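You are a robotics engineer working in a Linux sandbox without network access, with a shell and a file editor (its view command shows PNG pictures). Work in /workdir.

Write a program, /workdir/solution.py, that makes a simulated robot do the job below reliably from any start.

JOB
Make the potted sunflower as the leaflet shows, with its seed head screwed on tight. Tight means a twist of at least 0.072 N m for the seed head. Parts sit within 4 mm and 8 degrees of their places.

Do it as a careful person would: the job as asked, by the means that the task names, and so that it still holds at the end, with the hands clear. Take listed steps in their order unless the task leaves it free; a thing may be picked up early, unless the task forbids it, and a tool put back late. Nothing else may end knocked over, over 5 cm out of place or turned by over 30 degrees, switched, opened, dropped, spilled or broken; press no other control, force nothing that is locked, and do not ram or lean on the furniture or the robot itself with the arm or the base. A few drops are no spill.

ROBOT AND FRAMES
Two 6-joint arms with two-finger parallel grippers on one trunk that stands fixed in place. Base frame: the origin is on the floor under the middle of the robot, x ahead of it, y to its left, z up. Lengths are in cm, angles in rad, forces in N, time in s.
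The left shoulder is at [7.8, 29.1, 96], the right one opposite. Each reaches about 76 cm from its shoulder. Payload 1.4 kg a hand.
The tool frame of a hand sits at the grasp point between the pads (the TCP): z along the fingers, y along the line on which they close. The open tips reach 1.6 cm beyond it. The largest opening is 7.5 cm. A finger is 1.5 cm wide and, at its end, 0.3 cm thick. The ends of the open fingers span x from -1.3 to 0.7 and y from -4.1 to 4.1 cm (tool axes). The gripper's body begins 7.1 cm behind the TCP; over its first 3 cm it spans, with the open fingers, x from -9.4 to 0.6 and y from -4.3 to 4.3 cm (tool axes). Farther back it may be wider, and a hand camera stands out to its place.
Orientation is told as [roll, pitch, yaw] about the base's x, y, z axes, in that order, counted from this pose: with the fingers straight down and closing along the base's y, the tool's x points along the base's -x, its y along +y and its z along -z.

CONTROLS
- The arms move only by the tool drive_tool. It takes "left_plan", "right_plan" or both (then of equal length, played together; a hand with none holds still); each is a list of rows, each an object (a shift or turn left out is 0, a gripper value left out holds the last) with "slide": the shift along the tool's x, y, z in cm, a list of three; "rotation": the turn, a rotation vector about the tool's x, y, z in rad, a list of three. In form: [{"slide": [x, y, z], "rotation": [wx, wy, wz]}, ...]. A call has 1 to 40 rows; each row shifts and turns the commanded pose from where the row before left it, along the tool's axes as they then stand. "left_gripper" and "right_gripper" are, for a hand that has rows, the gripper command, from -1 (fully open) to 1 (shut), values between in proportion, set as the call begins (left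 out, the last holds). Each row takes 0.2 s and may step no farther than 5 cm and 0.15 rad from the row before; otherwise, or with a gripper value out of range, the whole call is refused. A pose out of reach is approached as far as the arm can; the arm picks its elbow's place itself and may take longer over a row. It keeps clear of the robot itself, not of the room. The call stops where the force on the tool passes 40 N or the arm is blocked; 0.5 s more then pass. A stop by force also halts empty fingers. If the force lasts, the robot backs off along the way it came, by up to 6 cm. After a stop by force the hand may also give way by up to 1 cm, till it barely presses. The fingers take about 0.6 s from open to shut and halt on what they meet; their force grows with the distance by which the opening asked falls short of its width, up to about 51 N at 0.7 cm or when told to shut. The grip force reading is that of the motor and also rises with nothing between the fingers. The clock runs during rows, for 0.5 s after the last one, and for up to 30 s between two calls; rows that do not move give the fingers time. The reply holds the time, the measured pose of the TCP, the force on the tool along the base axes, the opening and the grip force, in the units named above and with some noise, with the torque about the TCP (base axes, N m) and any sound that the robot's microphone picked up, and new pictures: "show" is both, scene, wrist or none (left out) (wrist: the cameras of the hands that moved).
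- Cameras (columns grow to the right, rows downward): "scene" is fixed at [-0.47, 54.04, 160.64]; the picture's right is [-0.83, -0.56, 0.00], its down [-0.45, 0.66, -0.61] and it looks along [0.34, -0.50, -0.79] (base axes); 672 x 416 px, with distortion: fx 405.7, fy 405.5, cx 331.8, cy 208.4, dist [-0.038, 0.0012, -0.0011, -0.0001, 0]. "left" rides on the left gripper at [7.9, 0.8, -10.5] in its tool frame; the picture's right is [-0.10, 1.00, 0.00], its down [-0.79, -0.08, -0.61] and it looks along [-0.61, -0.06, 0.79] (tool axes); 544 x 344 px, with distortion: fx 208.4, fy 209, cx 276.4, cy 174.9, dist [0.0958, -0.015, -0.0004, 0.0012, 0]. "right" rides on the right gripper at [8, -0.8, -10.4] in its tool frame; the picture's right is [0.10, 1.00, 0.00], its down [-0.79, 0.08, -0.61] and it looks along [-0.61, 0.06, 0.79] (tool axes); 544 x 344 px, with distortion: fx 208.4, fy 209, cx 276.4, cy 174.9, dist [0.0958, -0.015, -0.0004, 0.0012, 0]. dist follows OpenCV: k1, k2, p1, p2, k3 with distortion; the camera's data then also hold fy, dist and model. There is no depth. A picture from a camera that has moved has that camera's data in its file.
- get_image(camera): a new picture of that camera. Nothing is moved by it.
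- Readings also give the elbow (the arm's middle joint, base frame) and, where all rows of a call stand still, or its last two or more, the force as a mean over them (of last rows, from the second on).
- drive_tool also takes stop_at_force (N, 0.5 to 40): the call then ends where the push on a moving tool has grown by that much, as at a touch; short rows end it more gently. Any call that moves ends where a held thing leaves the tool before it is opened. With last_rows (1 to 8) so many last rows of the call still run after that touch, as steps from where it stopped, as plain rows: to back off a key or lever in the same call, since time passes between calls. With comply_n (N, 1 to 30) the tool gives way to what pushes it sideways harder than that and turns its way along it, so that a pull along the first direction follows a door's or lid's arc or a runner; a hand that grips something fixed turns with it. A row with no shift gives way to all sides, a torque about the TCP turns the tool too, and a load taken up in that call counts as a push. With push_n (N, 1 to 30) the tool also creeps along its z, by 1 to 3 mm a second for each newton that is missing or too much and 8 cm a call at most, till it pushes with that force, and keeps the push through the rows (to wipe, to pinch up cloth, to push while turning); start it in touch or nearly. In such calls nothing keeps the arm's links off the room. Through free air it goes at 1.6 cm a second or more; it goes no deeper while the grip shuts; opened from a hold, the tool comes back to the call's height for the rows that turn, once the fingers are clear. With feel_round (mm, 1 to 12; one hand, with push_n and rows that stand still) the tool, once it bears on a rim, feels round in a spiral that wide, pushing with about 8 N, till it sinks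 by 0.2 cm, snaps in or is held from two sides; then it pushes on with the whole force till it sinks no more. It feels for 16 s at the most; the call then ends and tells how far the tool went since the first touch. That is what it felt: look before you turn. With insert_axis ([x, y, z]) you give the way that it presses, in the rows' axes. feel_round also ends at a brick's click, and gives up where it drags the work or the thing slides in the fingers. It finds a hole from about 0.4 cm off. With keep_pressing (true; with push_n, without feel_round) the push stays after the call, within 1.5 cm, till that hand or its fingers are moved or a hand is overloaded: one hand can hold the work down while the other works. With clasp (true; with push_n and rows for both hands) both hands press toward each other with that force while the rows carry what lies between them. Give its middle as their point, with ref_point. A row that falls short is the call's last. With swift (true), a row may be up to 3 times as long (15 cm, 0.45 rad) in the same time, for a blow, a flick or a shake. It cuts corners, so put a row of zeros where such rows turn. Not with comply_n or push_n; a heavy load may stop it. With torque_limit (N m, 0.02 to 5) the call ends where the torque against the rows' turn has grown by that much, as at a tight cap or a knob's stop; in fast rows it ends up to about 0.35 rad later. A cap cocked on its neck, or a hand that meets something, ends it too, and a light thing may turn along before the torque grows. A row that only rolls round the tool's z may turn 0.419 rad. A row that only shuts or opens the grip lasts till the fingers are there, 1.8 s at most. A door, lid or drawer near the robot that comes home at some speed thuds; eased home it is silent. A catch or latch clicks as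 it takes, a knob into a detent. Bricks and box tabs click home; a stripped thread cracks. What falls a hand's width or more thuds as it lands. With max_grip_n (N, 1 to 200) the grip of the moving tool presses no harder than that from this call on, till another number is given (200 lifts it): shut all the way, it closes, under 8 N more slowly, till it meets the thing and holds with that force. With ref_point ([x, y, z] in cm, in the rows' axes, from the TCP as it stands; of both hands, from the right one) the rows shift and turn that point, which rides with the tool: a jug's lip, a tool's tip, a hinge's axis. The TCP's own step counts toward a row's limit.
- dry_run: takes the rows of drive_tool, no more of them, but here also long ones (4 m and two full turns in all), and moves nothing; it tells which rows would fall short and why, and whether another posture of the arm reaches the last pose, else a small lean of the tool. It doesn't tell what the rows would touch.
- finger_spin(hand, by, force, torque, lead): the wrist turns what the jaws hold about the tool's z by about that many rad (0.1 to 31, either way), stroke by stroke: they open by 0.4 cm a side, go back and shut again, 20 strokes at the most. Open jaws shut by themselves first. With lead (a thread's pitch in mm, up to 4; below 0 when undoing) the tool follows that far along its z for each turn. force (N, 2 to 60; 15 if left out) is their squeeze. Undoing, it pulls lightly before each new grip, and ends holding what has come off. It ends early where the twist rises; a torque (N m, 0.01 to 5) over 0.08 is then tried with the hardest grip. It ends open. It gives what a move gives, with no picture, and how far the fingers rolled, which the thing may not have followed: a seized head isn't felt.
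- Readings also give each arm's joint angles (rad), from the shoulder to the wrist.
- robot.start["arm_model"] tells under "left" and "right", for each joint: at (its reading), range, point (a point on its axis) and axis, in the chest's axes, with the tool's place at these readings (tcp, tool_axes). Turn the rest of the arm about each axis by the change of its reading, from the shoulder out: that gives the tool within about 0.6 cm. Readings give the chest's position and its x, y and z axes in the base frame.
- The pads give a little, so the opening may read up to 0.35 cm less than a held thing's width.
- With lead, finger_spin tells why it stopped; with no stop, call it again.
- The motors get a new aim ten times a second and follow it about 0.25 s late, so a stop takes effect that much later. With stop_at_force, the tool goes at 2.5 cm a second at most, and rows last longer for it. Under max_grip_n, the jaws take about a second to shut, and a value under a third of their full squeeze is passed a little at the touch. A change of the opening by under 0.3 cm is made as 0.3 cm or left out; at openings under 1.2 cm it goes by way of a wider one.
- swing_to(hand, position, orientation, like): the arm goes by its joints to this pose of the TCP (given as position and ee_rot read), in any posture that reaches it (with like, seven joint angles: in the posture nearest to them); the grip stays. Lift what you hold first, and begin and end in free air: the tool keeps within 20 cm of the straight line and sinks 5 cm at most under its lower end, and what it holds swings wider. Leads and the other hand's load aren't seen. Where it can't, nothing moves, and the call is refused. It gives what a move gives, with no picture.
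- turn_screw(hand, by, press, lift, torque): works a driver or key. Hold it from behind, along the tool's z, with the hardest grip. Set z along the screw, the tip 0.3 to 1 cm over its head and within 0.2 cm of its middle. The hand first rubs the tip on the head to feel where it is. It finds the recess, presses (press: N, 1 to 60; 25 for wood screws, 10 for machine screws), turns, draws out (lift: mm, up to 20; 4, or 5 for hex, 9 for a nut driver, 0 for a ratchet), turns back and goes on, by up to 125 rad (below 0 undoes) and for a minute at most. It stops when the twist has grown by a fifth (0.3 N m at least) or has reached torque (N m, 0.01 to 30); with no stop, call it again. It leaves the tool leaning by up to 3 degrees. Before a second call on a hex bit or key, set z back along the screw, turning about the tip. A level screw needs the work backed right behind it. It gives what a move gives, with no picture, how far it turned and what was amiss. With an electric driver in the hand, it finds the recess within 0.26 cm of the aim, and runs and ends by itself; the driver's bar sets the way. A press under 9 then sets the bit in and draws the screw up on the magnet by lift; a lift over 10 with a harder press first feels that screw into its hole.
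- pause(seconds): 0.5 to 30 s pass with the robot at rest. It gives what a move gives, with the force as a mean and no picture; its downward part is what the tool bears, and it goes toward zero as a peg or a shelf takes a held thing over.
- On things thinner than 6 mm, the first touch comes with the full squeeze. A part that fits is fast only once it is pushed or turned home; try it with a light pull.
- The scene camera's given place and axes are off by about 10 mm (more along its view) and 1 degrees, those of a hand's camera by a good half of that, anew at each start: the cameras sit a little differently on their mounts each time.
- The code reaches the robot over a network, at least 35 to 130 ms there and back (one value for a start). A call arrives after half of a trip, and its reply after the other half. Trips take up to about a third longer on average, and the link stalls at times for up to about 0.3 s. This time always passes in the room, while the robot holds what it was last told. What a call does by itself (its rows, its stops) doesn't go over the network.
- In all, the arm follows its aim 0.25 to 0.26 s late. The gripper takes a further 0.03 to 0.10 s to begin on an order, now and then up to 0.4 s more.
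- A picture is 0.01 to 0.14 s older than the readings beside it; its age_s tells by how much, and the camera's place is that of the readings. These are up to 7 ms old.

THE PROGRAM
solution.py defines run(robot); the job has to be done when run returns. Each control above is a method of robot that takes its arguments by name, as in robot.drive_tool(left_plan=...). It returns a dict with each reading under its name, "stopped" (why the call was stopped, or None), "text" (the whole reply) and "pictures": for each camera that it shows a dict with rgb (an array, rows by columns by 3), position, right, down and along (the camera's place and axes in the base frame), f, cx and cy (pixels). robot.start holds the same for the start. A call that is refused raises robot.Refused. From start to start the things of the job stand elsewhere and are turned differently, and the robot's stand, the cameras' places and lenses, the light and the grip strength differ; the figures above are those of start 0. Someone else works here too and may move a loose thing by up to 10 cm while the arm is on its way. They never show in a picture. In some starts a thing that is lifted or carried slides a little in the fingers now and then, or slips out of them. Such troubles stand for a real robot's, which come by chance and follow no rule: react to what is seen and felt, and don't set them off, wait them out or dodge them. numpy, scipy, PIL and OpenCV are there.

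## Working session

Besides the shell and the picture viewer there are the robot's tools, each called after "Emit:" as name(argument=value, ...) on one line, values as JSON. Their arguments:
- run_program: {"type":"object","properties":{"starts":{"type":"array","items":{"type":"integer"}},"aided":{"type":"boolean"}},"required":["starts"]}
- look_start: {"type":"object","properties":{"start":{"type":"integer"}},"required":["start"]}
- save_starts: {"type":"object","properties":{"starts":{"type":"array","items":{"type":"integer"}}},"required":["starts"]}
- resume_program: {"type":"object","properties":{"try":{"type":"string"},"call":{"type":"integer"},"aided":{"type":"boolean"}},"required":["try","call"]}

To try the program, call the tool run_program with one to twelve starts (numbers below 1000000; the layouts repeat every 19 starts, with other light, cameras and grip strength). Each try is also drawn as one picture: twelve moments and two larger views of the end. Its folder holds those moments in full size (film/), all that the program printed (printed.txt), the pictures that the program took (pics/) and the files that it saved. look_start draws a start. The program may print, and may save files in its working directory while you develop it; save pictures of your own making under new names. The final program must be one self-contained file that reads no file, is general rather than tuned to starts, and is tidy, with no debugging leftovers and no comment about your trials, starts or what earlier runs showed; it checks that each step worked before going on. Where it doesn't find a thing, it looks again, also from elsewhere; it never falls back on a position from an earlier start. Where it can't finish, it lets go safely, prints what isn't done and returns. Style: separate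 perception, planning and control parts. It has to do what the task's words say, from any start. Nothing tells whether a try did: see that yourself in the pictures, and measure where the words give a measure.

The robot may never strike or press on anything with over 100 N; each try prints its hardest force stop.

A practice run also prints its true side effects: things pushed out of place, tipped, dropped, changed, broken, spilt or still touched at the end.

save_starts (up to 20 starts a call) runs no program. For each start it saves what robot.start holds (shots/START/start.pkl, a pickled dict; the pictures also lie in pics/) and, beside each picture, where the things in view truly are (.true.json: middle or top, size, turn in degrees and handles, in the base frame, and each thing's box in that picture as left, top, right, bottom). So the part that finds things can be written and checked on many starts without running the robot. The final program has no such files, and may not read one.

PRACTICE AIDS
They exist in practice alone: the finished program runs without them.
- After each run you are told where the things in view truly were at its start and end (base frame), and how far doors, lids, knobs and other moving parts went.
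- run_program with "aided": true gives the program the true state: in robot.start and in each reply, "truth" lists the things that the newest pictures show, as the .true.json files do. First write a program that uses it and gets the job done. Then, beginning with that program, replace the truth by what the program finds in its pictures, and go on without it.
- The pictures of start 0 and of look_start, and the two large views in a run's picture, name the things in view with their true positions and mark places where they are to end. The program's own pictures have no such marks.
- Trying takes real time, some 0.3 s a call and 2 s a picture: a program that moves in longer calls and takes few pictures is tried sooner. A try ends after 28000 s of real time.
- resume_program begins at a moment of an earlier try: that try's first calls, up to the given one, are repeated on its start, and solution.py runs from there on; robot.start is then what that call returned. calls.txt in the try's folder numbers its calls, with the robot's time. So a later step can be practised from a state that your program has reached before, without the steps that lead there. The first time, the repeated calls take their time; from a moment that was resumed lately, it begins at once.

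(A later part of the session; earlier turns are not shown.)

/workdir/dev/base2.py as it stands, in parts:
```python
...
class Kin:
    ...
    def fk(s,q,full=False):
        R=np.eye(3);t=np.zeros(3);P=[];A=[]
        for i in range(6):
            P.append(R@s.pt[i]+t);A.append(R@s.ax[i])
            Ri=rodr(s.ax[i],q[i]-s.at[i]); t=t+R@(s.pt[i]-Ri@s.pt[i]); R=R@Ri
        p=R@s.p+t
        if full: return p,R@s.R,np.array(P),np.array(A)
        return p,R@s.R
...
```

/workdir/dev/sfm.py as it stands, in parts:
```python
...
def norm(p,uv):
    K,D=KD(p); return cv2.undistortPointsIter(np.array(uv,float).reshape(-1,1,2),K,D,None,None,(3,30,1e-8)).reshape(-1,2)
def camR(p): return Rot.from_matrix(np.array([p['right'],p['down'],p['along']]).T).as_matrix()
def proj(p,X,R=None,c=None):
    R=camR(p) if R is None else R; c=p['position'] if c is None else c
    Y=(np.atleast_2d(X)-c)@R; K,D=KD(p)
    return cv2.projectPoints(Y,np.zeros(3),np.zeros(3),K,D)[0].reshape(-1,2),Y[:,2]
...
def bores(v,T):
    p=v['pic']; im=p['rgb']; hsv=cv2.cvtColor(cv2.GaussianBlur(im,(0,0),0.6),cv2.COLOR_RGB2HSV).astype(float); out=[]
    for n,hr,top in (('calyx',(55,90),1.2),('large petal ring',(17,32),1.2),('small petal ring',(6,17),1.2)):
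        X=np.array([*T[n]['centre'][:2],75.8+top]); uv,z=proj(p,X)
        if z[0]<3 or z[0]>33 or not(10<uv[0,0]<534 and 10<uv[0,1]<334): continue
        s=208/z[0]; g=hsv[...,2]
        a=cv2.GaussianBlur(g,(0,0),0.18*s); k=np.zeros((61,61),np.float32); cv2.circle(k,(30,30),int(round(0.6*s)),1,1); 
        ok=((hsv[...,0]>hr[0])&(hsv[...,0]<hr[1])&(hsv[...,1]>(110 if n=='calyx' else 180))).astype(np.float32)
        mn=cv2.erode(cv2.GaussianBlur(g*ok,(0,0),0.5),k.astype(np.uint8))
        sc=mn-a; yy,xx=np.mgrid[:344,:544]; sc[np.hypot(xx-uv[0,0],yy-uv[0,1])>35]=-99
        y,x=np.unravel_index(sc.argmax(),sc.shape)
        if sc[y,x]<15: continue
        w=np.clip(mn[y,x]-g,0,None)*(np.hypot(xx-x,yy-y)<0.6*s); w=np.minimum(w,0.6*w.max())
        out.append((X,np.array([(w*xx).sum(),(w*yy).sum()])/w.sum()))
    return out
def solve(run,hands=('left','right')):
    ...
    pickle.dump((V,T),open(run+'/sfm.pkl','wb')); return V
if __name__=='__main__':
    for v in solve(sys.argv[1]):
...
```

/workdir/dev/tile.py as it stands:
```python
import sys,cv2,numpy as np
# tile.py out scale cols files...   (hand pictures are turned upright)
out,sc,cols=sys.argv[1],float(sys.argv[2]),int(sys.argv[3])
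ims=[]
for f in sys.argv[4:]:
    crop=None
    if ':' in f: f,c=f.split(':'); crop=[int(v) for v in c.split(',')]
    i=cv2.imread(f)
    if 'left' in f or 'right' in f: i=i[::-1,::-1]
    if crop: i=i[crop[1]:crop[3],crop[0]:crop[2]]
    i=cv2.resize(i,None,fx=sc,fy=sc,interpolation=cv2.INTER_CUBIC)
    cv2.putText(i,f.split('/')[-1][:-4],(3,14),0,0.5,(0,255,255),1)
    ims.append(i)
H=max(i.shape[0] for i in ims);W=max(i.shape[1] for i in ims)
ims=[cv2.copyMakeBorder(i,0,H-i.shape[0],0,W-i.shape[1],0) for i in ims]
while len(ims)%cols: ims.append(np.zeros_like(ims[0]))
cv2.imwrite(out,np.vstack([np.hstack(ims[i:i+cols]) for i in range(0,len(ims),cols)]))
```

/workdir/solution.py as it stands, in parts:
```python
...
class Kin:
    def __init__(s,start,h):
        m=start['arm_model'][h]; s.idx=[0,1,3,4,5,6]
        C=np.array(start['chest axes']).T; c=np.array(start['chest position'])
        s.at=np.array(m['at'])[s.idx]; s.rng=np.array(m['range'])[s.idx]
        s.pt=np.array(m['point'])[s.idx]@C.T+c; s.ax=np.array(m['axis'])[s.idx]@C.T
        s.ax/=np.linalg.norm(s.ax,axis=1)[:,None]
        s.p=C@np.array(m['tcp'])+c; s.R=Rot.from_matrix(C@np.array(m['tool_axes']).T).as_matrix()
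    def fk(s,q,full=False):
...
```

```bash
cd /workdir; cat > dev/fitkin.py <<'EOF'
from sfm import *
run=sys.argv[1]
V,T=pickle.load(open(run+'/sfm.pkl','rb')); L=pickle.load(open(run+'/log.pkl','rb'))
for h in ('left','right'):
    k=Kin(L[0][1],h); S=[v for v in V if v['h']==h and v['sd'][:3].max()<np.radians(0.45) and 'q' in v['r']]
    for v in S:
        p,R=k.fk(v['r']['q']); v['mR']=R.T@v['R']; v['mc']=R.T@(v['c']-p)
        v['sg']=np.clip((v['r']['qc']-v['r']['q'])/0.004,-1,1)
        _,_,P,A=k.fk(v['r']['q'],True)
        com=[(P[1]+P[2])/2,(P[2]+P[3])/2,P[4],(P[5]+p)/2]; m=[1.4,1,0.8,0.7]; first=[1,2,3,5]
        v['tau']=np.array([sum(mm*9.8*np.cross((c-P[j])/100,[0,0,-1])@A[j] for c,mm,f in zip(com,m,first) if f>=j) for j in range(6)])
    print(h,len(S),np.std([v['mc'] for v in S],0),np.mean([v['mc'] for v in S],0))
    for name,use in (('mount',[0,1,0,0]),('offs+mount',[1,1,0,0]),('+sag',[1,1,1,0]),('+backlash',[1,1,0,1]),('all',[1,1,1,1])):
        def res(x,raw=False):
            out=[]
            for v in S:
                p,R=k.fk(v['r']['q']+use[0]*x[:6]+use[2]*x[12:18]*v['tau']+use[3]*x[18:24]*v['sg'])
                c=p+R@(v['mc']+x[9:12]); Rc=R@Rot.from_rotvec(x[6:9]).as_matrix()@v['mR']
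                G=Rot.from_rotvec(x[24:27]).as_matrix(); c=G@(c-[45,0,76])+[45,0,76]+x[27:30]; Rc=G@Rc
                out.append(np.r_[Rot.from_matrix(v['Rt']@Rc.T).as_rotvec(),v['ct']-c]/(1 if raw else v['sd']))
            if raw: return np.array(out)
            return np.r_[np.ravel(out),x/np.r_[[0.05]*6,[0.03]*3,[0.7]*3,[0.01]*6,[0.01]*6,[0.003]*3,[0.1]*3]]
        o=least_squares(res,np.zeros(30)); x=o.x; r=res(x,True)
        print(' ',name,'cost',round(o.cost,1),'rms deg',np.degrees(r[:,:3].std(0)),'cm',r[:,3:].std(0))
        print('     offs',np.degrees(x[:6]).round(1),'mount',np.degrees(x[6:9]).round(1),x[9:12].round(2),'sag',np.degrees(x[12:18]).round(2),'bl',np.degrees(x[18:24]).round(2))
EOF
cd dev; python3 fitkin.py ../runs/006_start0
```

```text
left 14 [0.021 0.015 0.013] [  7.895   0.733 -10.506]
  mount cost 135.9 rms deg [0.205 0.317 0.291] cm [0.177 0.209 0.251]
     offs [0. 0. 0. 0. 0. 0.] mount [ 0.7 -0.3 -1.1] [-0.41  0.84  0.7 ] sag [-0. -0. -0. -0.  0. -0.] bl [ 0. -0.  0. -0.  0.  0.]
  offs+mount cost 116.1 rms deg [0.184 0.317 0.285] cm [0.131 0.224 0.247]
     offs [ 0.   0.8  0.1 -0.7  0.  -0.1] mount [ 0.8 -0.1 -1.3] [-0.46  0.84  0.45] sag [-0.  0.  0. -0.  0. -0.] bl [ 0.  0.  0. -0.  0.  0.]
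  +sag cost 112.3 rms deg [0.188 0.366 0.283] cm [0.12  0.224 0.239]
     offs [-0.   0.5  1.3 -0.7  0.   0. ] mount [ 0.8 -0.  -1.2] [-0.45  0.76  0.49] sag [ 0.    0.02 -0.26  0.15 -0.32  0.03] bl [ 0. -0.  0. -0.  0.  0.]
  +backlash cost 92.9 rms deg [0.146 0.344 0.244] cm [0.106 0.188 0.241]
     offs [ 0.   0.8 -0.1 -0.9 -0.4 -0.1] mount [ 0.4  0.2 -1.2] [-0.35  0.86  0.37] sag [-0. -0.  0. -0. -0. -0.] bl [-0.21 -0.07  0.11  0.06 -0.09 -0.12]
  all cost 87.8 rms deg [0.151 0.388 0.244] cm [0.098 0.192 0.219]
     offs [-0.1  0.   1.9 -0.8 -0.3  0.1] mount [ 0.4  0.2 -1.1] [-0.41  0.71  0.37] sag [ 0.    0.07 -0.36 -0.03 -0.22  0.02] bl [-0.21 -0.18  0.    0.03 -0.09 -0.12]
right 19 [0.028 0.012 0.013] [  7.992  -0.708 -10.467]
  mount cost 449.8 rms deg [0.688 0.43  0.173] cm [0.199 0.164 0.32 ]
     offs [0. 0. 0. 0. 0. 0.] mount [ 0.  -4.2  1.3] [-1.2   0.4  -0.24] sag [-0.  0.  0. -0. -0.  0.] bl [-0. -0.  0. -0. -0. -0.]
  offs+mount cost 188.0 rms deg [0.207 0.417 0.143] cm [0.135 0.143 0.251]
     offs [ 0.8 -0.5  1.5 -5.6 -0.1  0.7] mount [ 0.3 -0.1  0.7] [-0.61 -0.23 -0.78] sag [ 0. -0. -0. -0.  0. -0.] bl [ 0. -0.  0.  0. -0. -0.]
  +sag cost 178.9 rms deg [0.209 0.392 0.137] cm [0.133 0.15  0.246]
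     offs [ 0.8 -0.9  2.6 -5.6 -0.   0.7] mount [0.3 0.  0.7] [-0.58 -0.23 -0.77] sag [-0.    0.03 -0.24  0.33 -0.39  0.03] bl [ 0. -0. -0.  0. -0.  0.]
  +backlash cost 163.3 rms deg [0.212 0.371 0.069] cm [0.14  0.159 0.227]
     offs [ 0.9 -0.3  1.3 -5.4 -1.   0.7] mount [ 1.2 -0.4  0.9] [-0.6  -0.46 -0.79] sag [ 0. -0. -0.  0. -0. -0.] bl [-0.13  0.05 -0.01 -0.27 -0.18 -0.01]
  all cost 153.4 rms deg [0.215 0.342 0.064] cm [0.139 0.165 0.214]
     offs [ 0.9 -1.   2.4 -5.4 -0.7  0.7] mount [ 1.  -0.4  0.9] [-0.57 -0.43 -0.76] sag [-0.    0.06 -0.2   0.32 -0.11  0.01] bl [-0.12  0.03 -0.05 -0.29 -0.17  0.03]
```

```bash
cd /workdir/dev; cat > ortho.py <<'EOF'
from sfm import *
def ortho(v,O,U,W,ur,wr,s=60,R=None,c=None):
    "rectified picture of plane O+u U+w W, with a grid"
    u=np.arange(ur[0],ur[1],1/s); w=np.arange(wr[1],wr[0],-1/s); uu,ww=np.meshgrid(u,w)
    X=O+uu.reshape(-1,1)*U+ww.reshape(-1,1)*W
    uv,_=proj(v['pic'],X,v['Rt'] if R is None else R,v['ct'] if c is None else c); uv=uv.reshape(*uu.shape,2).astype(np.float32)
    im=cv2.remap(v['pic']['rgb'][...,::-1].copy(),uv[...,0],uv[...,1],cv2.INTER_CUBIC)
    im=(255*(im/255.)**0.75).astype(np.uint8)
    for a in np.arange(np.ceil(ur[0]*2)/2,ur[1],0.5):
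        x=int(round((a-ur[0])*s)); cv2.line(im,(x,0),(x,12 if a%1==0 else 6),(0,255,255),1)
        if a%1==0: cv2.putText(im,'%d'%a,(x+2,22),0,0.4,(0,255,255))
    for a in np.arange(np.ceil(wr[0]*2)/2,wr[1],0.5):
        y=int(round((wr[1]-a)*s)); cv2.line(im,(0,y),(14 if a%1==0 else 7,y),(0,255,255),1)
        if a%1==0: cv2.putText(im,'%d'%a,(14,y+4),0,0.4,(0,255,255))
    return im
def hcat(ims):
    H=max(i.shape[0] for i in ims); return np.hstack([cv2.copyMakeBorder(i,0,H-i.shape[0],0,4,0) for i in ims])
def vcat(ims):
    W=max(i.shape[1] for i in ims); return np.vstack([cv2.copyMakeBorder(i,0,4,0,W-i.shape[1],0) for i in ims])
if __name__=='__main__':
    V,T=pickle.load(open('../runs/006_start0/sfm.pkl','rb')); D={v['i']:v for v in V if v['i']}
    ims=[]
    O=np.array([49.2,-27.7,75.8])
    for i,wr in ((51,(10,20.5)),(52,(10,20.5)),(53,(10,20.5)),(53,(4,14.5)),(54,(0,10.5)),(33,(0,10.5)),(32,(0,10.5))):
        v=D[i]; d=O-v['ct']; U=np.cross(d,[0,0,1]); U/=np.linalg.norm(U)
        ims.append(ortho(v,O,U,np.array([0,0,1]),(-1.5,1.5),wr,70))
    top=[ortho(D[i],np.array([53.8,5.6,83.5]),np.array([0,-1,0]),np.array([1,0,0]),(-2.2,2.2),(-2.2,2.2),85) for i in (43,44,45,47)]
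    cv2.imwrite('../v/a.png',vcat([hcat(ims),hcat(top)]))
EOF
python3 ortho.py
```

```text
(no output)
```

View /workdir/v/a.png

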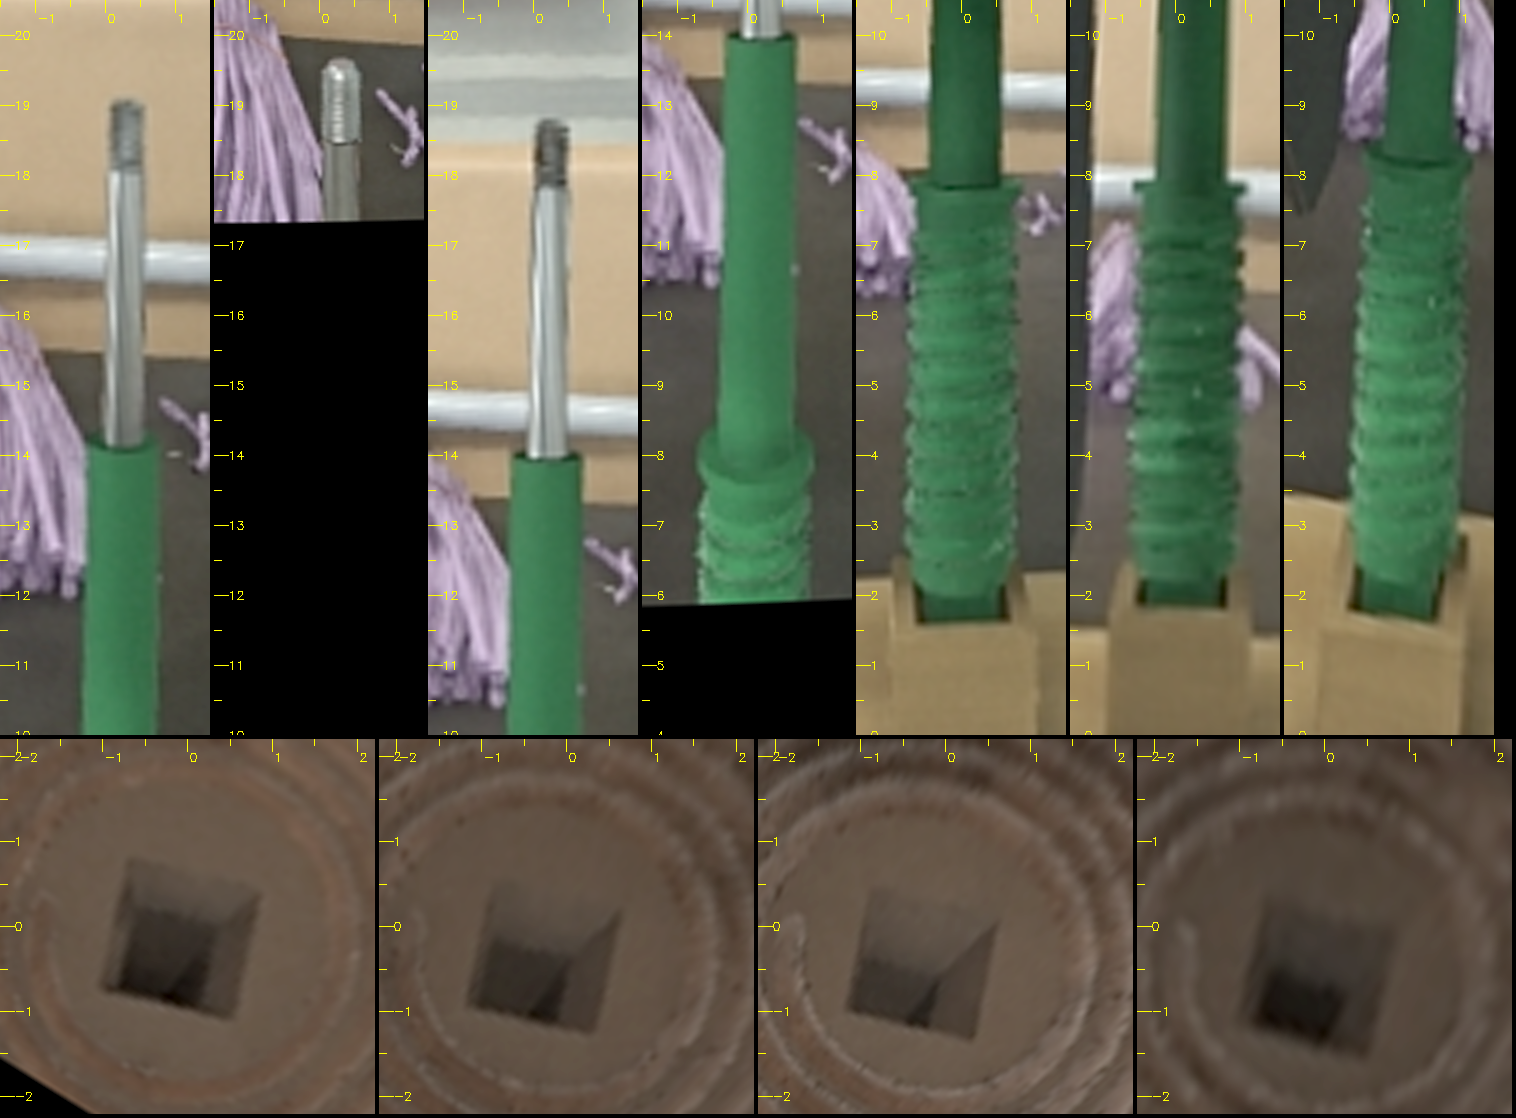

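```bash
cd /workdir/dev; sed -i "s/('large petal ring',(17,32),1.2),('small petal ring',(6,17),1.2)/('large petal ring',(17,32),1.65),('small petal ring',(6,17),1.65)/" sfm.py; python3 sfm.py ../runs/006_start0 | head -2; python3 fitkin.py ../runs/006_start0 | grep -A1 -E "offs\+|backlash"; cat > t.py <<'EOF'
from ortho import *
V,T=pickle.load(open('../runs/006_start0/sfm.pkl','rb')); D={v['i']:v for v in V if v['i']}
ex,ey=np.array([0,-1,0]),np.array([1,0,0])
a=[ortho(D[i],np.array([*T[n]['centre'][:2],z]),ex,ey,(-r,r),(-r,r),s) for i,n,z,r,s in ((13,'calyx',77,3.5,70),(18,'large petal ring',77.45,3.5,70),(39,'small petal ring',77.45,3.5,70))]
def side(i,n,r,s):
    v=D[i]; O=np.array([*T[n]['centre'][:2],75.8]); d=O-v['ct']; U=np.cross(d,[0,0,1]); U/=np.linalg.norm(U)
    return ortho(v,O,U,np.array([0,0,1]),(-r,r),(-1.5,3.5),s)
b=[side(46,'small petal ring',5.5,65),side(33,'leaf pair',5.5,65)]
c=[ortho(D[31],np.array([*T['leaf pair']['centre'][:2],78]),ex,ey,(-8,8),(-3.5,3.5),60),side(28,'calyx',4,65)]
cv2.imwrite('../v/a.png',vcat([hcat(a),hcat(b),hcat(c)]))
EOF
python3 t.py
```

```text
51 views 376 pts 1751 obs 24 bores
median err 0.15955446117556116 0.029190583038379764
  offs+mount cost 73.9 rms deg [0.189 0.428 0.166] cm [0.073 0.167 0.21 ]
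     offs [ 0.   0.2  0.4 -0.6 -0.1 -0. ] mount [ 0.5 -0.  -1.2] [-0.69  0.76  0.46] sag [-0. -0.  0.  0. -0. -0.] bl [ 0. -0.  0.  0.  0.  0.]
--
  +backlash cost 57.8 rms deg [0.155 0.428 0.114] cm [0.05  0.143 0.202]
     offs [ 0.1  0.3  0.2 -0.7 -0.5  0. ] mount [ 0.1  0.2 -1.1] [-0.59  0.81  0.41] sag [-0.  0.  0.  0. -0. -0.] bl [-0.18 -0.04  0.13  0.13 -0.08 -0.06]
--
  offs+mount cost 182.7 rms deg [0.2   0.409 0.17 ] cm [0.137 0.146 0.263]
     offs [ 0.7 -1.1  1.9 -5.6 -0.4  0.9] mount [ 0.4 -0.1  0.7] [-0.71 -0.25 -0.69] sag [-0.  0.  0.  0. -0. -0.] bl [-0. -0.  0. -0. -0.  0.]
--
  +backlash cost 160.4 rms deg [0.212 0.367 0.091] cm [0.145 0.165 0.238]
     offs [ 0.9 -0.9  1.8 -5.4 -1.2  0.8] mount [ 1.3 -0.5  0.9] [-0.72 -0.46 -0.69] sag [-0. -0.  0.  0. -0. -0.] bl [-0.12  0.07 -0.01 -0.26 -0.17  0.  ]
```

View /workdir/v/a.png

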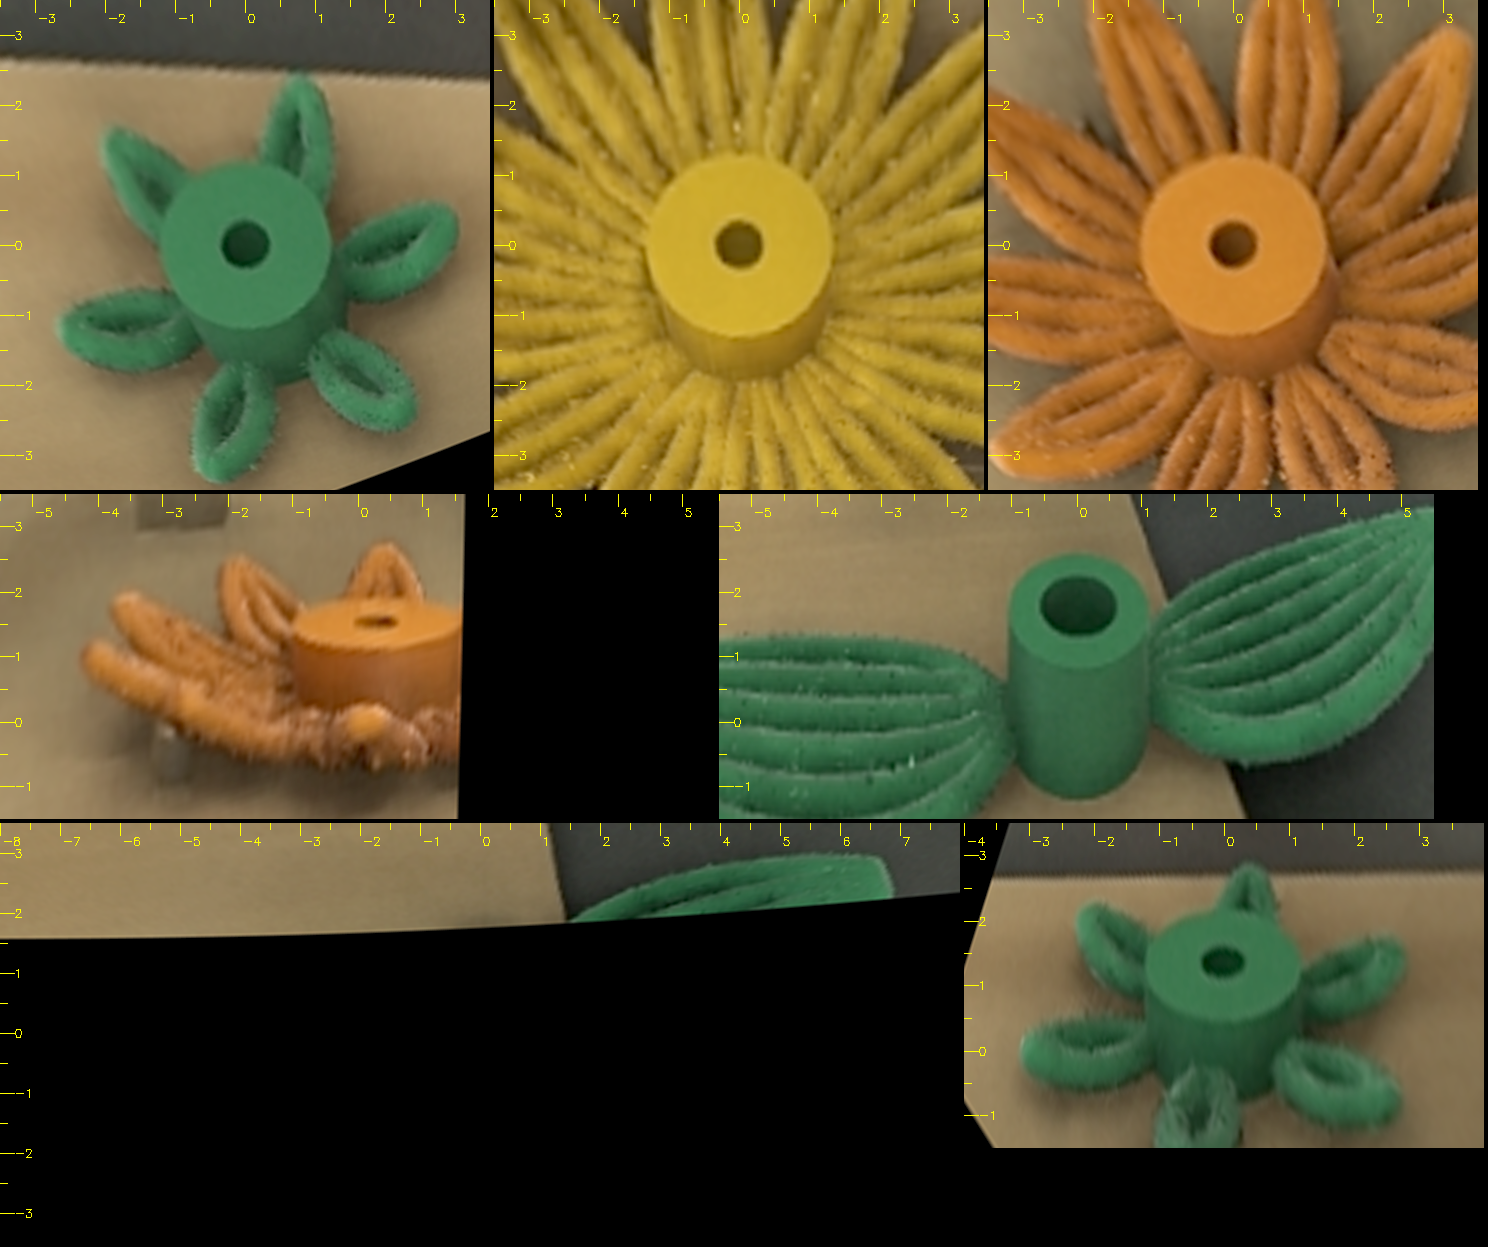

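```bash
cd /workdir; python3 -c "
import pickle
for i in range(19):
    s=pickle.load(open(f'shots/{i}/start.pkl','rb'))
    if i in (4,13) or max(map(abs,s['left_ee_rot']+s['right_ee_rot']))>0.03: print(i,s['left_ee_rot'],s['right_ee_rot'],s['right_joint angles'],s['right_position'])
"; python3 dev/tile.py v/a.png 1.2 2 shots/4/pics/000_scene.png:200,100,672,416 shots/4/pics/000_right.png shots/13/pics/000_scene.png:200,0,672,316 shots/13/pics/000_right.png
```

```text
4 [0.012, -0.005, -0.005] [0.005, -0.005, 0.009] [-0.003, 0.908, 0.0, 0.93, 1.297, 1.566, -0.012] [49.75, -30.08, 87.48]
13 [-0.012, 0.0, -0.002] [-0.005, -0.007, 0.004] [-0.007, 0.464, 0.0, 1.635, 1.035, 1.576, -0.01] [39.76, -30.37, 88.36]
```

View /workdir/v/a.png

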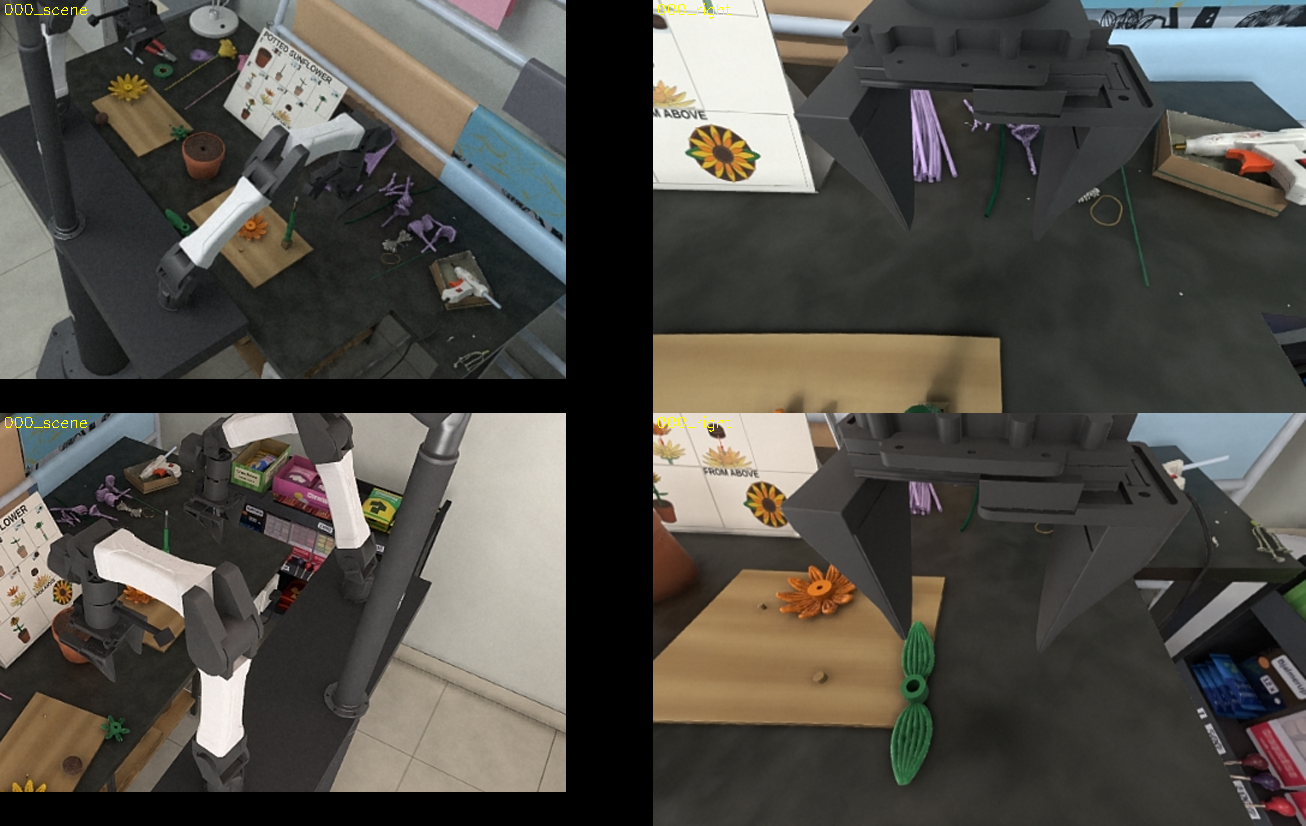

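Emit:
save_starts(starts=[23,32,42,51,19,26])

```text
shots/23: start.pkl, pics/000_scene.true.json, pics/000_right.true.json, pics/000_left.true.json
shots/32: start.pkl, pics/000_scene.true.json, pics/000_right.true.json, pics/000_left.true.json
shots/42: start.pkl, pics/000_scene.true.json, pics/000_right.true.json, pics/000_left.true.json
shots/51: start.pkl, pics/000_scene.true.json, pics/000_right.true.json, pics/000_left.true.json
shots/19: start.pkl, pics/000_scene.true.json, pics/000_right.true.json, pics/000_left.true.json
shots/26: start.pkl, pics/000_scene.true.json, pics/000_right.true.json, pics/000_left.true.json
```

```bash
cd /workdir; python3 -c "
import pickle,json
for i in (4,23,42,13,32,51,0,19,7,26):
    s=pickle.load(open(f'shots/{i}/start.pkl','rb'))
    d={}
    for c in ('scene','left','right'):
        for t in json.load(open(f'shots/{i}/pics/000_{c}.true.json'))['things']: d[t['name']]=t
    print(i,s['left_position'],s['right_position'],s['pictures']['scene']['position'],s['pictures']['left']['f'],[d[n]['centre'] for n in ('plaster-filled flower pot','calyx','leaf pair')])
"
```

```text
4 [32.89, 33.93, 100.6] [49.75, -30.08, 87.48] [-33.5  -89.55 211.  ] 208.4 [[38.2, 4.3, 79.4], [40.0, 18.4, 76.4], [22.4, -10.5, 76.1]]
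23 [23.98, 31.35, 100.4] [49.72, -29.61, 87.43] [-14.81 -49.05 195.73] 208.4 [[38.2, 4.3, 79.4], [40.0, 18.4, 76.4], [22.4, -10.5, 76.1]]
42 [28.93, 35.14, 100.54] [49.75, -30.07, 87.48] [-19.56 -52.94 191.65] 208.4 [[38.2, 4.3, 79.4], [40.0, 18.4, 76.4], [22.4, -10.5, 76.1]]
13 [29.9, 25.63, 100.64] [39.76, -30.37, 88.36] [-15.82  84.64 187.4 ] 208.4 [[54.0, 11.6, 79.4], [33.8, 25.6, 76.1], [40.4, -24.7, 76.9]]
32 [28.57, 27.46, 100.62] [30.72, -37.86, 100.41] [  0.29  88.71 193.54] 208.4 [[54.0, 11.6, 79.4], [33.8, 25.6, 76.1], [40.4, -24.7, 76.9]]
51 [32.09, 37.28, 100.69] [39.78, -30.39, 88.35] [  3.86 -32.3  167.98] 208.4 [[54.0, 11.6, 79.4], [33.8, 25.6, 76.1], [40.4, -24.7, 76.9]]
0 [28.84, 16.97, 100.65] [28.83, -42.53, 100.51] [ -0.47  54.04 160.64] 208.4 [[53.8, 5.6, 79.4], [46.3, 27.9, 76.4], [41.5, -31.4, 76.9]]
19 [31.23, 23.91, 100.64] [28.58, -42.4, 100.56] [ 20.45  58.72 165.14] 208.4 [[53.8, 5.6, 79.4], [46.3, 27.9, 76.4], [41.5, -31.4, 76.9]]
7 [29.32, 16.2, 100.58] [26.46, -6.37, 100.63] [ 17.83 -61.12 158.47] 208.4 [[61.1, 2.6, 79.4], [56.9, 14.0, 76.4], [38.7, -37.1, 76.9]]
26 [28.84, 17.3, 100.57] [27.27, -44.58, 100.18] [-16.09  68.95 184.33] 208.4 [[61.1, 2.6, 79.4], [56.9, 14.0, 76.4], [38.7, -37.1, 76.9]]
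```

```bash
cd /workdir/dev; cat > t.py <<'EOF'
from ortho import *
ims=[]
def view(i):
    s=pickle.load(open(f'../shots/{i}/start.pkl','rb')); p=s['pictures']['scene']; return dict(pic=p,Rt=camR(p),ct=p['position']),s
def tri(obs):
    M=[];b=[]
    for i,uv in obs:
        v,_=view(i); d=v['Rt']@np.r_[norm(v['pic'],uv)[0],1]; d/=np.linalg.norm(d); m=np.eye(3)-np.outer(d,d); M.append(m); b.append(m@v['ct'])
    return np.linalg.solve(sum(M),sum(b))
print('front right top corner',tri([(2,(318,757-416)),(8,(347,768-416)),(12,(386,371)),(11,(1124-672,1149-832))]))
v,s=view(2)
for h,ex in (('right',1),):
    O=np.array(s[h+'_position'])
    ims.append(ortho(v,O,np.array([1,0,0]),np.array([0,0,1]),(-16,14),(-20,22),18))
v,s=view(5); ims.append(ortho(v,np.array(s['right_position']),np.array([1,0,0]),np.array([0,0,1]),(-16,14),(-6,36),18))
v,s=view(2); ims.append(ortho(v,np.array([0,-40,0]),np.array([1,0,0]),np.array([0,0,1]),(-6,22),(70,112),18))
cv2.imwrite('../v/a.png',hcat(ims))
EOF
sed -i 's/if a%1==0: cv2.putText/if a%(1 if s>30 else 2)==0: cv2.putText/' ortho.py; python3 t.py
```

```text
front right top corner [ 20.292 -49.025  90.778]
```

View /workdir/v/a.png

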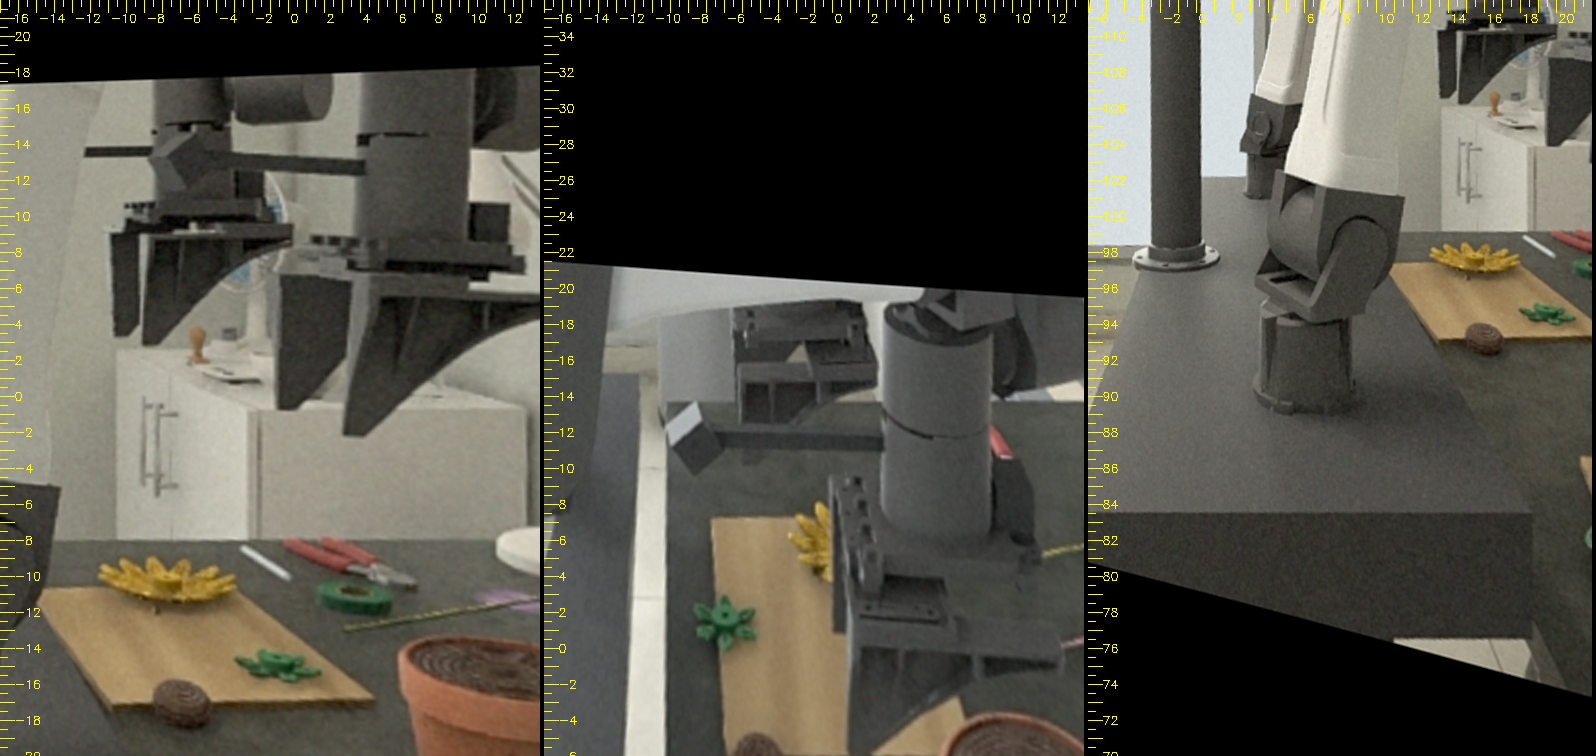

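```bash
cd /workdir/dev; cat > p0_head.py <<'EOF'
"""Builds the potted sunflower: stem, leaf pair, calyx, large ring, small ring, seed head.

Lengths are in cm and angles in rad, in the robot's base frame.  The file has five parts:
geometry, control (moving the arms), perception (pictures to poses), planning (poses that
are in reach and clear of things) and the job itself.
"""
from dataclasses import dataclass

import cv2
import numpy as np
from scipy.spatial.transform import Rotation


class Trouble(Exception):
    """A step of the job could not be done."""


# =============================================================================== geometry

UP = np.array([0.0, 0.0, 1.0])
FINGERS_DOWN = np.diag([-1.0, 1.0, -1.0])


def length(v):
    return np.linalg.norm(v, axis=-1)


def unit(v):
    v = np.asarray(v, float)
    return v / np.maximum(length(v), 1e-12)[..., None]


def wrap(angle, period=2 * np.pi):
    return (angle + period / 2) % period - period / 2


def level(heading):
    """The horizontal unit vector(s) with this heading."""
    return np.stack([np.cos(heading), np.sin(heading), np.zeros_like(heading)], axis=-1)


def heading_of(v):
    return np.arctan2(v[..., 1], v[..., 0])


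def angle_between(a, b):
    return np.arctan2(length(np.cross(a, b)), np.sum(np.multiply(a, b), axis=-1))


def turn(vector):
    return Rotation.from_rotvec(vector).as_matrix()


def turn_vector(matrix):
    return Rotation.from_matrix(matrix).as_rotvec()


def turn_onto(a, b):
    """The smallest rotation that takes direction a to direction b."""
    return turn(unit(np.cross(a, b)) * angle_between(a, b))


def frame(rotation=np.eye(3), origin=(0.0, 0.0, 0.0)):
    """A 4 x 4 pose from its axes and origin."""
    pose = np.eye(4)
    pose[:3, :3], pose[:3, 3] = rotation, origin
    return pose


def inverse(pose):
    return np.linalg.inv(pose)


def apply(pose, points):
    return np.asarray(points) @ np.swapaxes(pose[..., :3, :3], -1, -2) + (
        pose[..., None, :3, 3] if pose.ndim > 2 else pose[:3, 3])


def shifted(pose, shift):
    return frame(origin=shift) @ pose


def turned_about(pose, point, rotation):
    return frame(rotation, point - rotation @ point) @ pose


def upright(point, yaw=0.0):
    return frame(turn(UP * yaw), point)


def hand_frame(point, heading, pitch, roll=0.0):
    """A tool pose whose fingers are lifted from straight down by pitch, toward heading."""
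    return frame(turn(UP * heading) @ turn([0, -pitch, 0]) @ FINGERS_DOWN @ turn(UP * roll), point)


def between(a, b, step=1.0, angle_step=0.06):
    """Poses along the straight way from a to b, without a and with b."""
    swing = turn_vector(b[:3, :3] @ a[:3, :3].T)
    shift = b[:3, 3] - a[:3, 3]
    count = max(1, int(np.ceil(max(length(shift) / step, length(swing) / angle_step))))
    return np.array([frame(turn(swing * s) @ a[:3, :3], a[:3, 3] + shift * s)
                     for s in np.arange(1, count + 1) / count])


class Chain:
    """The six turning joints of one arm, as the robot's arm model gives them."""

    JOINTS = [0, 1, 3, 4, 5, 6]

    def __init__(self, start, name):
        model = start["arm_model"][name]
        chest = frame(np.transpose(start["chest axes"]), start["chest position"])
        self.rest = np.array(model["at"])[self.JOINTS]
        self.low, self.high = np.array(model["range"])[self.JOINTS].T
        self.points = apply(chest, np.array(model["point"])[self.JOINTS])
        self.axes = unit(np.array(model["axis"])[self.JOINTS] @ chest[:3, :3].T)
        self.cross = np.cross(np.eye(3), self.axes[:, None, :])
        tool = chest @ frame(np.transpose(model["tool_axes"]), model["tcp"])
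        self.tool = frame(turn(turn_vector(tool[:3, :3])), tool[:3, 3])

    def links(self, q):
        """Tool poses and the joints' points and axes for joint angles of shape (..., 6)."""
        q = np.asarray(q, float)
        pose = np.broadcast_to(np.eye(4), q.shape[:-1] + (4, 4))
        points, axes = [], []
        for j, (point, axis, cross) in enumerate(zip(self.points, self.axes, self.cross)):
            points.append(pose[..., :3, :3] @ point + pose[..., :3, 3])
            axes.append(pose[..., :3, :3] @ axis)
            angle = (q[..., j] - self.rest[j])[..., None, None]
            rotation = np.eye(3) + np.sin(angle) * cross + (1 - np.cos(angle)) * (cross @ cross)
            joint = np.zeros(pose.shape)
            joint[..., :3, :3], joint[..., :3, 3], joint[..., 3, 3] = rotation, point - rotation @ point, 1
            pose = pose @ joint
        return pose @ self.tool, np.stack(points, -2), np.stack(axes, -2)

    def forward(self, q):
        return self.links(q)[0]

    def linearised(self, q, goal):
        """The tool's miss of goal (shift, turn) and its Jacobian."""
        pose, points, axes = self.links(q)
        tip = pose[..., :3, 3]
        swing = turn_vector(goal[..., :3, :3] @ np.swapaxes(pose[..., :3, :3], -1, -2))
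        jacobian = np.concatenate([np.cross(axes, tip[..., None, :] - points), axes], -1)
        return np.concatenate([goal[..., :3, 3] - tip, swing], -1), np.swapaxes(jacobian, -1, -2)

    def solve(self, goal, seed, low, high):
        """Joint angles within low and high for poses of shape (..., 4, 4), and which arrive."""
        scale = np.array([1, 1, 1, 20, 20, 20.0])
        q = np.broadcast_to(seed, goal.shape[:-2] + (6,))
        for _ in range(40):
            miss, jacobian = self.linearised(q, goal)
            miss, jacobian = miss * scale, jacobian * scale[:, None]
            if np.all(length(miss) < 0.002):
                break
            back = np.swapaxes(jacobian, -1, -2)
            step = np.linalg.solve(back @ jacobian + 0.3 * np.eye(6), back @ miss[..., None])[..., 0]
            step /= np.maximum(1, np.abs(step).max(-1, keepdims=True) / 0.3)
            q = np.clip(q + step, low, high)
        return q, length(miss) < 0.05


EOF
cat > p1_control.py <<'EOF'
# ================================================================================ control

FULL_OPENING = 7.5
DEAD_BAND = np.array([0.006, 0.018, 0.017, 0.012, 0.010, 0.010])  # friction lag of each joint
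JOINT_MARGIN = np.array([0.05, 0.05, 0.25, 0.045, 0.05, 0.05])


class Arm:
    """One arm: its readings, its calibration and the aim that its motors were last given."""

    def __init__(self, start, name):
        self.name = name
        self.side = 1 if name == "left" else -1
        self.chain = Chain(start, name)
        self.base = self.chain.points[0]
        self.read(start)
        self.aim = self.q.copy()
        self.bias = np.zeros(6)          # aim minus angle, friction aside
        self.way = np.zeros(6)           # the way each joint was last driven
        self.offsets = np.zeros(6)       # true joint angles minus their readings
        self.given_mount = inverse(self.chain.forward(self.q)) @ camera_frame(start["pictures"][name])
        self.mount = self.given_mount    # the camera, from the end of the chain
        self.grip = inverse(self.mount)  # the point between the pads, from the camera

    def read(self, reply):
        """Takes in a reply; the finely read tool pose sharpens the rounded joint angles."""
        q = np.array(reply[self.name + "_joint angles"])[Chain.JOINTS]
        axes = Rotation.from_euler("xyz", reply[self.name + "_ee_rot"]).as_matrix() @ FINGERS_DOWN
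        miss, jacobian = self.chain.linearised(q, frame(axes, reply[self.name + "_position"]))
        weight = np.array([100, 100, 100, 2000, 2000, 2000.0])
        system = np.vstack([jacobian * weight[:, None], 1000 * np.eye(6)])
        self.q = q + np.linalg.lstsq(system, np.r_[miss * weight, np.zeros(6)], rcond=None)[0]
        self.opening = reply[self.name + "_grip_width"]
        self.force = np.array(reply.get(self.name + "_mean force", reply[self.name + "_ft_force"]))
        self.moment = np.array(reply[self.name + "_moment"])

    def camera_at(self, q):
        return self.chain.forward(q + self.offsets) @ self.mount

    def pose_at(self, q):
        return self.camera_at(q) @ self.grip

    @property
    def pose(self):
        return self.pose_at(self.q)

    def heading_to(self, point):
        return heading_of(np.asarray(point) - self.base)

    def solve(self, poses, seed=None):
        """Joint readings that put the fingers at these poses, and which poses are in reach."""
        goal = poses @ inverse(self.mount @ self.grip)
        low, high = self.chain.low + JOINT_MARGIN, self.chain.high - JOINT_MARGIN
        seed = self.q if seed is None else seed
        q, arrived = self.chain.solve(goal, seed + self.offsets, low + self.offsets, high + self.offsets)
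        return q - self.offsets, arrived

    def joints_for(self, poses):
        q, arrived = self.solve(poses)
        if not np.all(arrived):
            raise Trouble(f"a pose is out of the {self.name} arm's reach")
        return q

    def aims_for(self, path):
        """Motor aims that lead each joint by its friction lag along a path of joint angles."""
        aims, at, way, aim = [], self.q.copy(), self.way.copy(), self.aim.copy()
        for q in path:
            moves = np.abs(q - at) > np.where(np.sign(q - at) == way, 0.0002, 0.0006)
            reverses = moves & (np.sign(q - at) != way)
            way = np.where(moves, np.sign(q - at), way)
            if not aims and reverses.any():
                aims.append(np.where(reverses, at + 0.8 * way * DEAD_BAND + self.bias, aim))
            aim = np.where(moves, q + way * DEAD_BAND + self.bias, aim)
            at = np.where(moves, q, at)
            aims.append(aim)
        self.way = way
        return aims

    def rows_for(self, aims):
        """drive_tool rows that take the motors' aim through these joint angles."""
        poses = self.chain.forward(np.array([self.aim, *aims]))
        self.aim = np.array(aims[-1])
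        return [{"slide": step[:3, 3].tolist(), "rotation": turn_vector(step[:3, :3]).tolist()}
                for step in inverse(poses[:-1]) @ poses[1:]]

    def learn_lag(self):
        """After a move through free air, what a joint falls short by is added to its next aim."""
        seen = self.aim - self.q - self.way * DEAD_BAND
        self.bias = np.where(self.way != 0, np.clip(seen, -0.05, 0.05), self.bias)


class Body:
    """Sends the calls to the robot and keeps both arms up to date."""

    def __init__(self, robot):
        self.robot = robot
        self.left, self.right = Arm(robot.start, "left"), Arm(robot.start, "right")
        self.arms = (self.left, self.right)

    def other(self, arm):
        return self.right if arm is self.left else self.left

    def drive(self, paths, rest=1, free=True, **options):
        """Plays joint paths, one row a point, together; tells whether all rows were run."""
        aims = {arm: arm.aims_for(path) for arm, path in paths.items()}
        count = max(map(len, aims.values())) + rest
        aims = {arm: some + [some[-1]] * (count - len(some)) for arm, some in aims.items()}
        for first in range(0, count, 40):
            plans = {arm.name + "_plan": arm.rows_for(some[first:first + 40]) for arm, some in aims.items()}
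            reply = self.robot.drive_tool(**plans, **options)
            for arm in self.arms:
                arm.read(reply)
            if reply["stopped"] or "out of reach" in reply["text"]:
                for arm in paths:
                    arm.aim, arm.way = arm.q + arm.bias, np.zeros(6)
                return False
        if free:
            for arm in paths:
                arm.learn_lag()
        return True

    def travel(self, routes, speed=3.0, **options):
        """Moves by the joints through waypoints of joint angles, easing in and out."""
        paths = {}
        for arm, route in routes.items():
            corners = np.array([arm.q, *route])
            dense = np.vstack([np.linspace(a, b, 20, endpoint=False) for a, b in zip(corners, corners[1:])]
                              + [corners[-1]])
            steps = inverse(arm.chain.forward(dense[:-1])) @ arm.chain.forward(dense[1:])
            cost = np.maximum(length(steps[:, :3, 3]), 30 * length(turn_vector(steps[:, :3, :3])))
            along = np.r_[0, np.cumsum(cost + 1e-9)]
            count = int(np.ceil(1.3 * along[-1] / speed))
            share = np.arange(1, count + 1) / count
            share -= 0.3 * np.sin(2 * np.pi * share) / (2 * np.pi)
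            paths[arm] = np.transpose([np.interp(share * along[-1], along, joint) for joint in dense.T])
        return self.drive(paths, **options)

    def slide(self, arm, goal, speed=1.0, **options):
        """Moves the fingers in a straight line to goal."""
        return self.drive({arm: arm.joints_for(between(arm.pose, goal, speed))}, **options)

    def settle(self, arm, goal, within=0.04, tries=8):
        """Nudges the fingers until the readings put them at goal; gives the remaining miss."""
        for _ in range(tries):
            if length(arm.pose[:3, 3] - goal[:3, 3]) < within:
                break
            self.drive({arm: [arm.joints_for(goal)]})
        return length(arm.pose[:3, 3] - goal[:3, 3])

    def set_opening(self, arm, opening, squeeze=200):
        command = float(np.clip(1 - 2 * opening / FULL_OPENING, -1, 1))
        self.drive({arm: [arm.q]}, rest=4, free=False, max_grip_n=squeeze, **{arm.name + "_gripper": command})

    def look(self, arm):
        return View(self.robot.get_image(camera=arm.name)["pictures"][arm.name], arm)


EOF
cat > p2_tmp.py <<'EOF'
def camera_frame(picture):
    axes = np.transpose([picture["right"], picture["down"], picture["along"]])
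    return frame(turn(turn_vector(axes)), picture["position"])
class View:
    def __init__(s,p,arm):
        s.p=p; LOG.append(dict(pic=p,arm=arm.name,q=arm.q.copy(),opening=arm.opening,way=arm.way.copy()))
LOG=[]
SURVEY=((24,0.0,100,0.0,0.0),(27,0.65,100,0.15,0.0),(34,0.55,100,0.55,-0.55),(28,-0.25,99,0.4,0.65))
def survey_pose(arm,r,az,z,pitch,dy):
    h=-arm.side*az
    return hand_frame(np.r_[(arm.base+r*level(h))[:2],z],h-arm.side*dy,pitch)
def run(robot):
    import pickle
    b=Body(robot)
    for arm in b.arms:
        p=arm.pose[:3,3]
        if p[2]<98: b.slide(arm,hand_frame([p[0],p[1],100],0,0.35),2)
    for i,s in enumerate(SURVEY):
        b.travel({a:[a.joints_for(survey_pose(a,*s))] for a in b.arms},rest=2)
        for a in b.arms:
            print(a.name,np.round(a.pose[:3,3]-survey_pose(a,*s)[:3,3],2),np.round(a.bias,3)); b.look(a)
    for a in b.arms:
        b.set_opening(a,2.5); b.look(a); b.set_opening(a,0); b.look(a); b.set_opening(a,7.5)
    a=b.right; rng=np.random.default_rng(0)
    g=hand_frame([40,-5,103],0.6,0.5); b.travel({a:[a.joints_for(g)]})
    for k in range(6):
        E=[]
        for i in range(6):
            b.settle(a,g,0.0,1); E.append(length(a.pose[:3,3]-g[:3,3]))
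        print(np.round(E,3)); g=shifted(g,rng.normal(0,0.3,3))
    for k in range(10):
        g=shifted(g,[0,0,-0.25]); b.drive({a:[a.joints_for(g)]}); print(np.round(a.pose[:3,3]-g[:3,3],2),end='')
    pickle.dump((robot.start,LOG),open('log.pkl','wb'))
EOF
cat p0_head.py p1_control.py p2_tmp.py > ../solution.py
```

```text
(no output)
```

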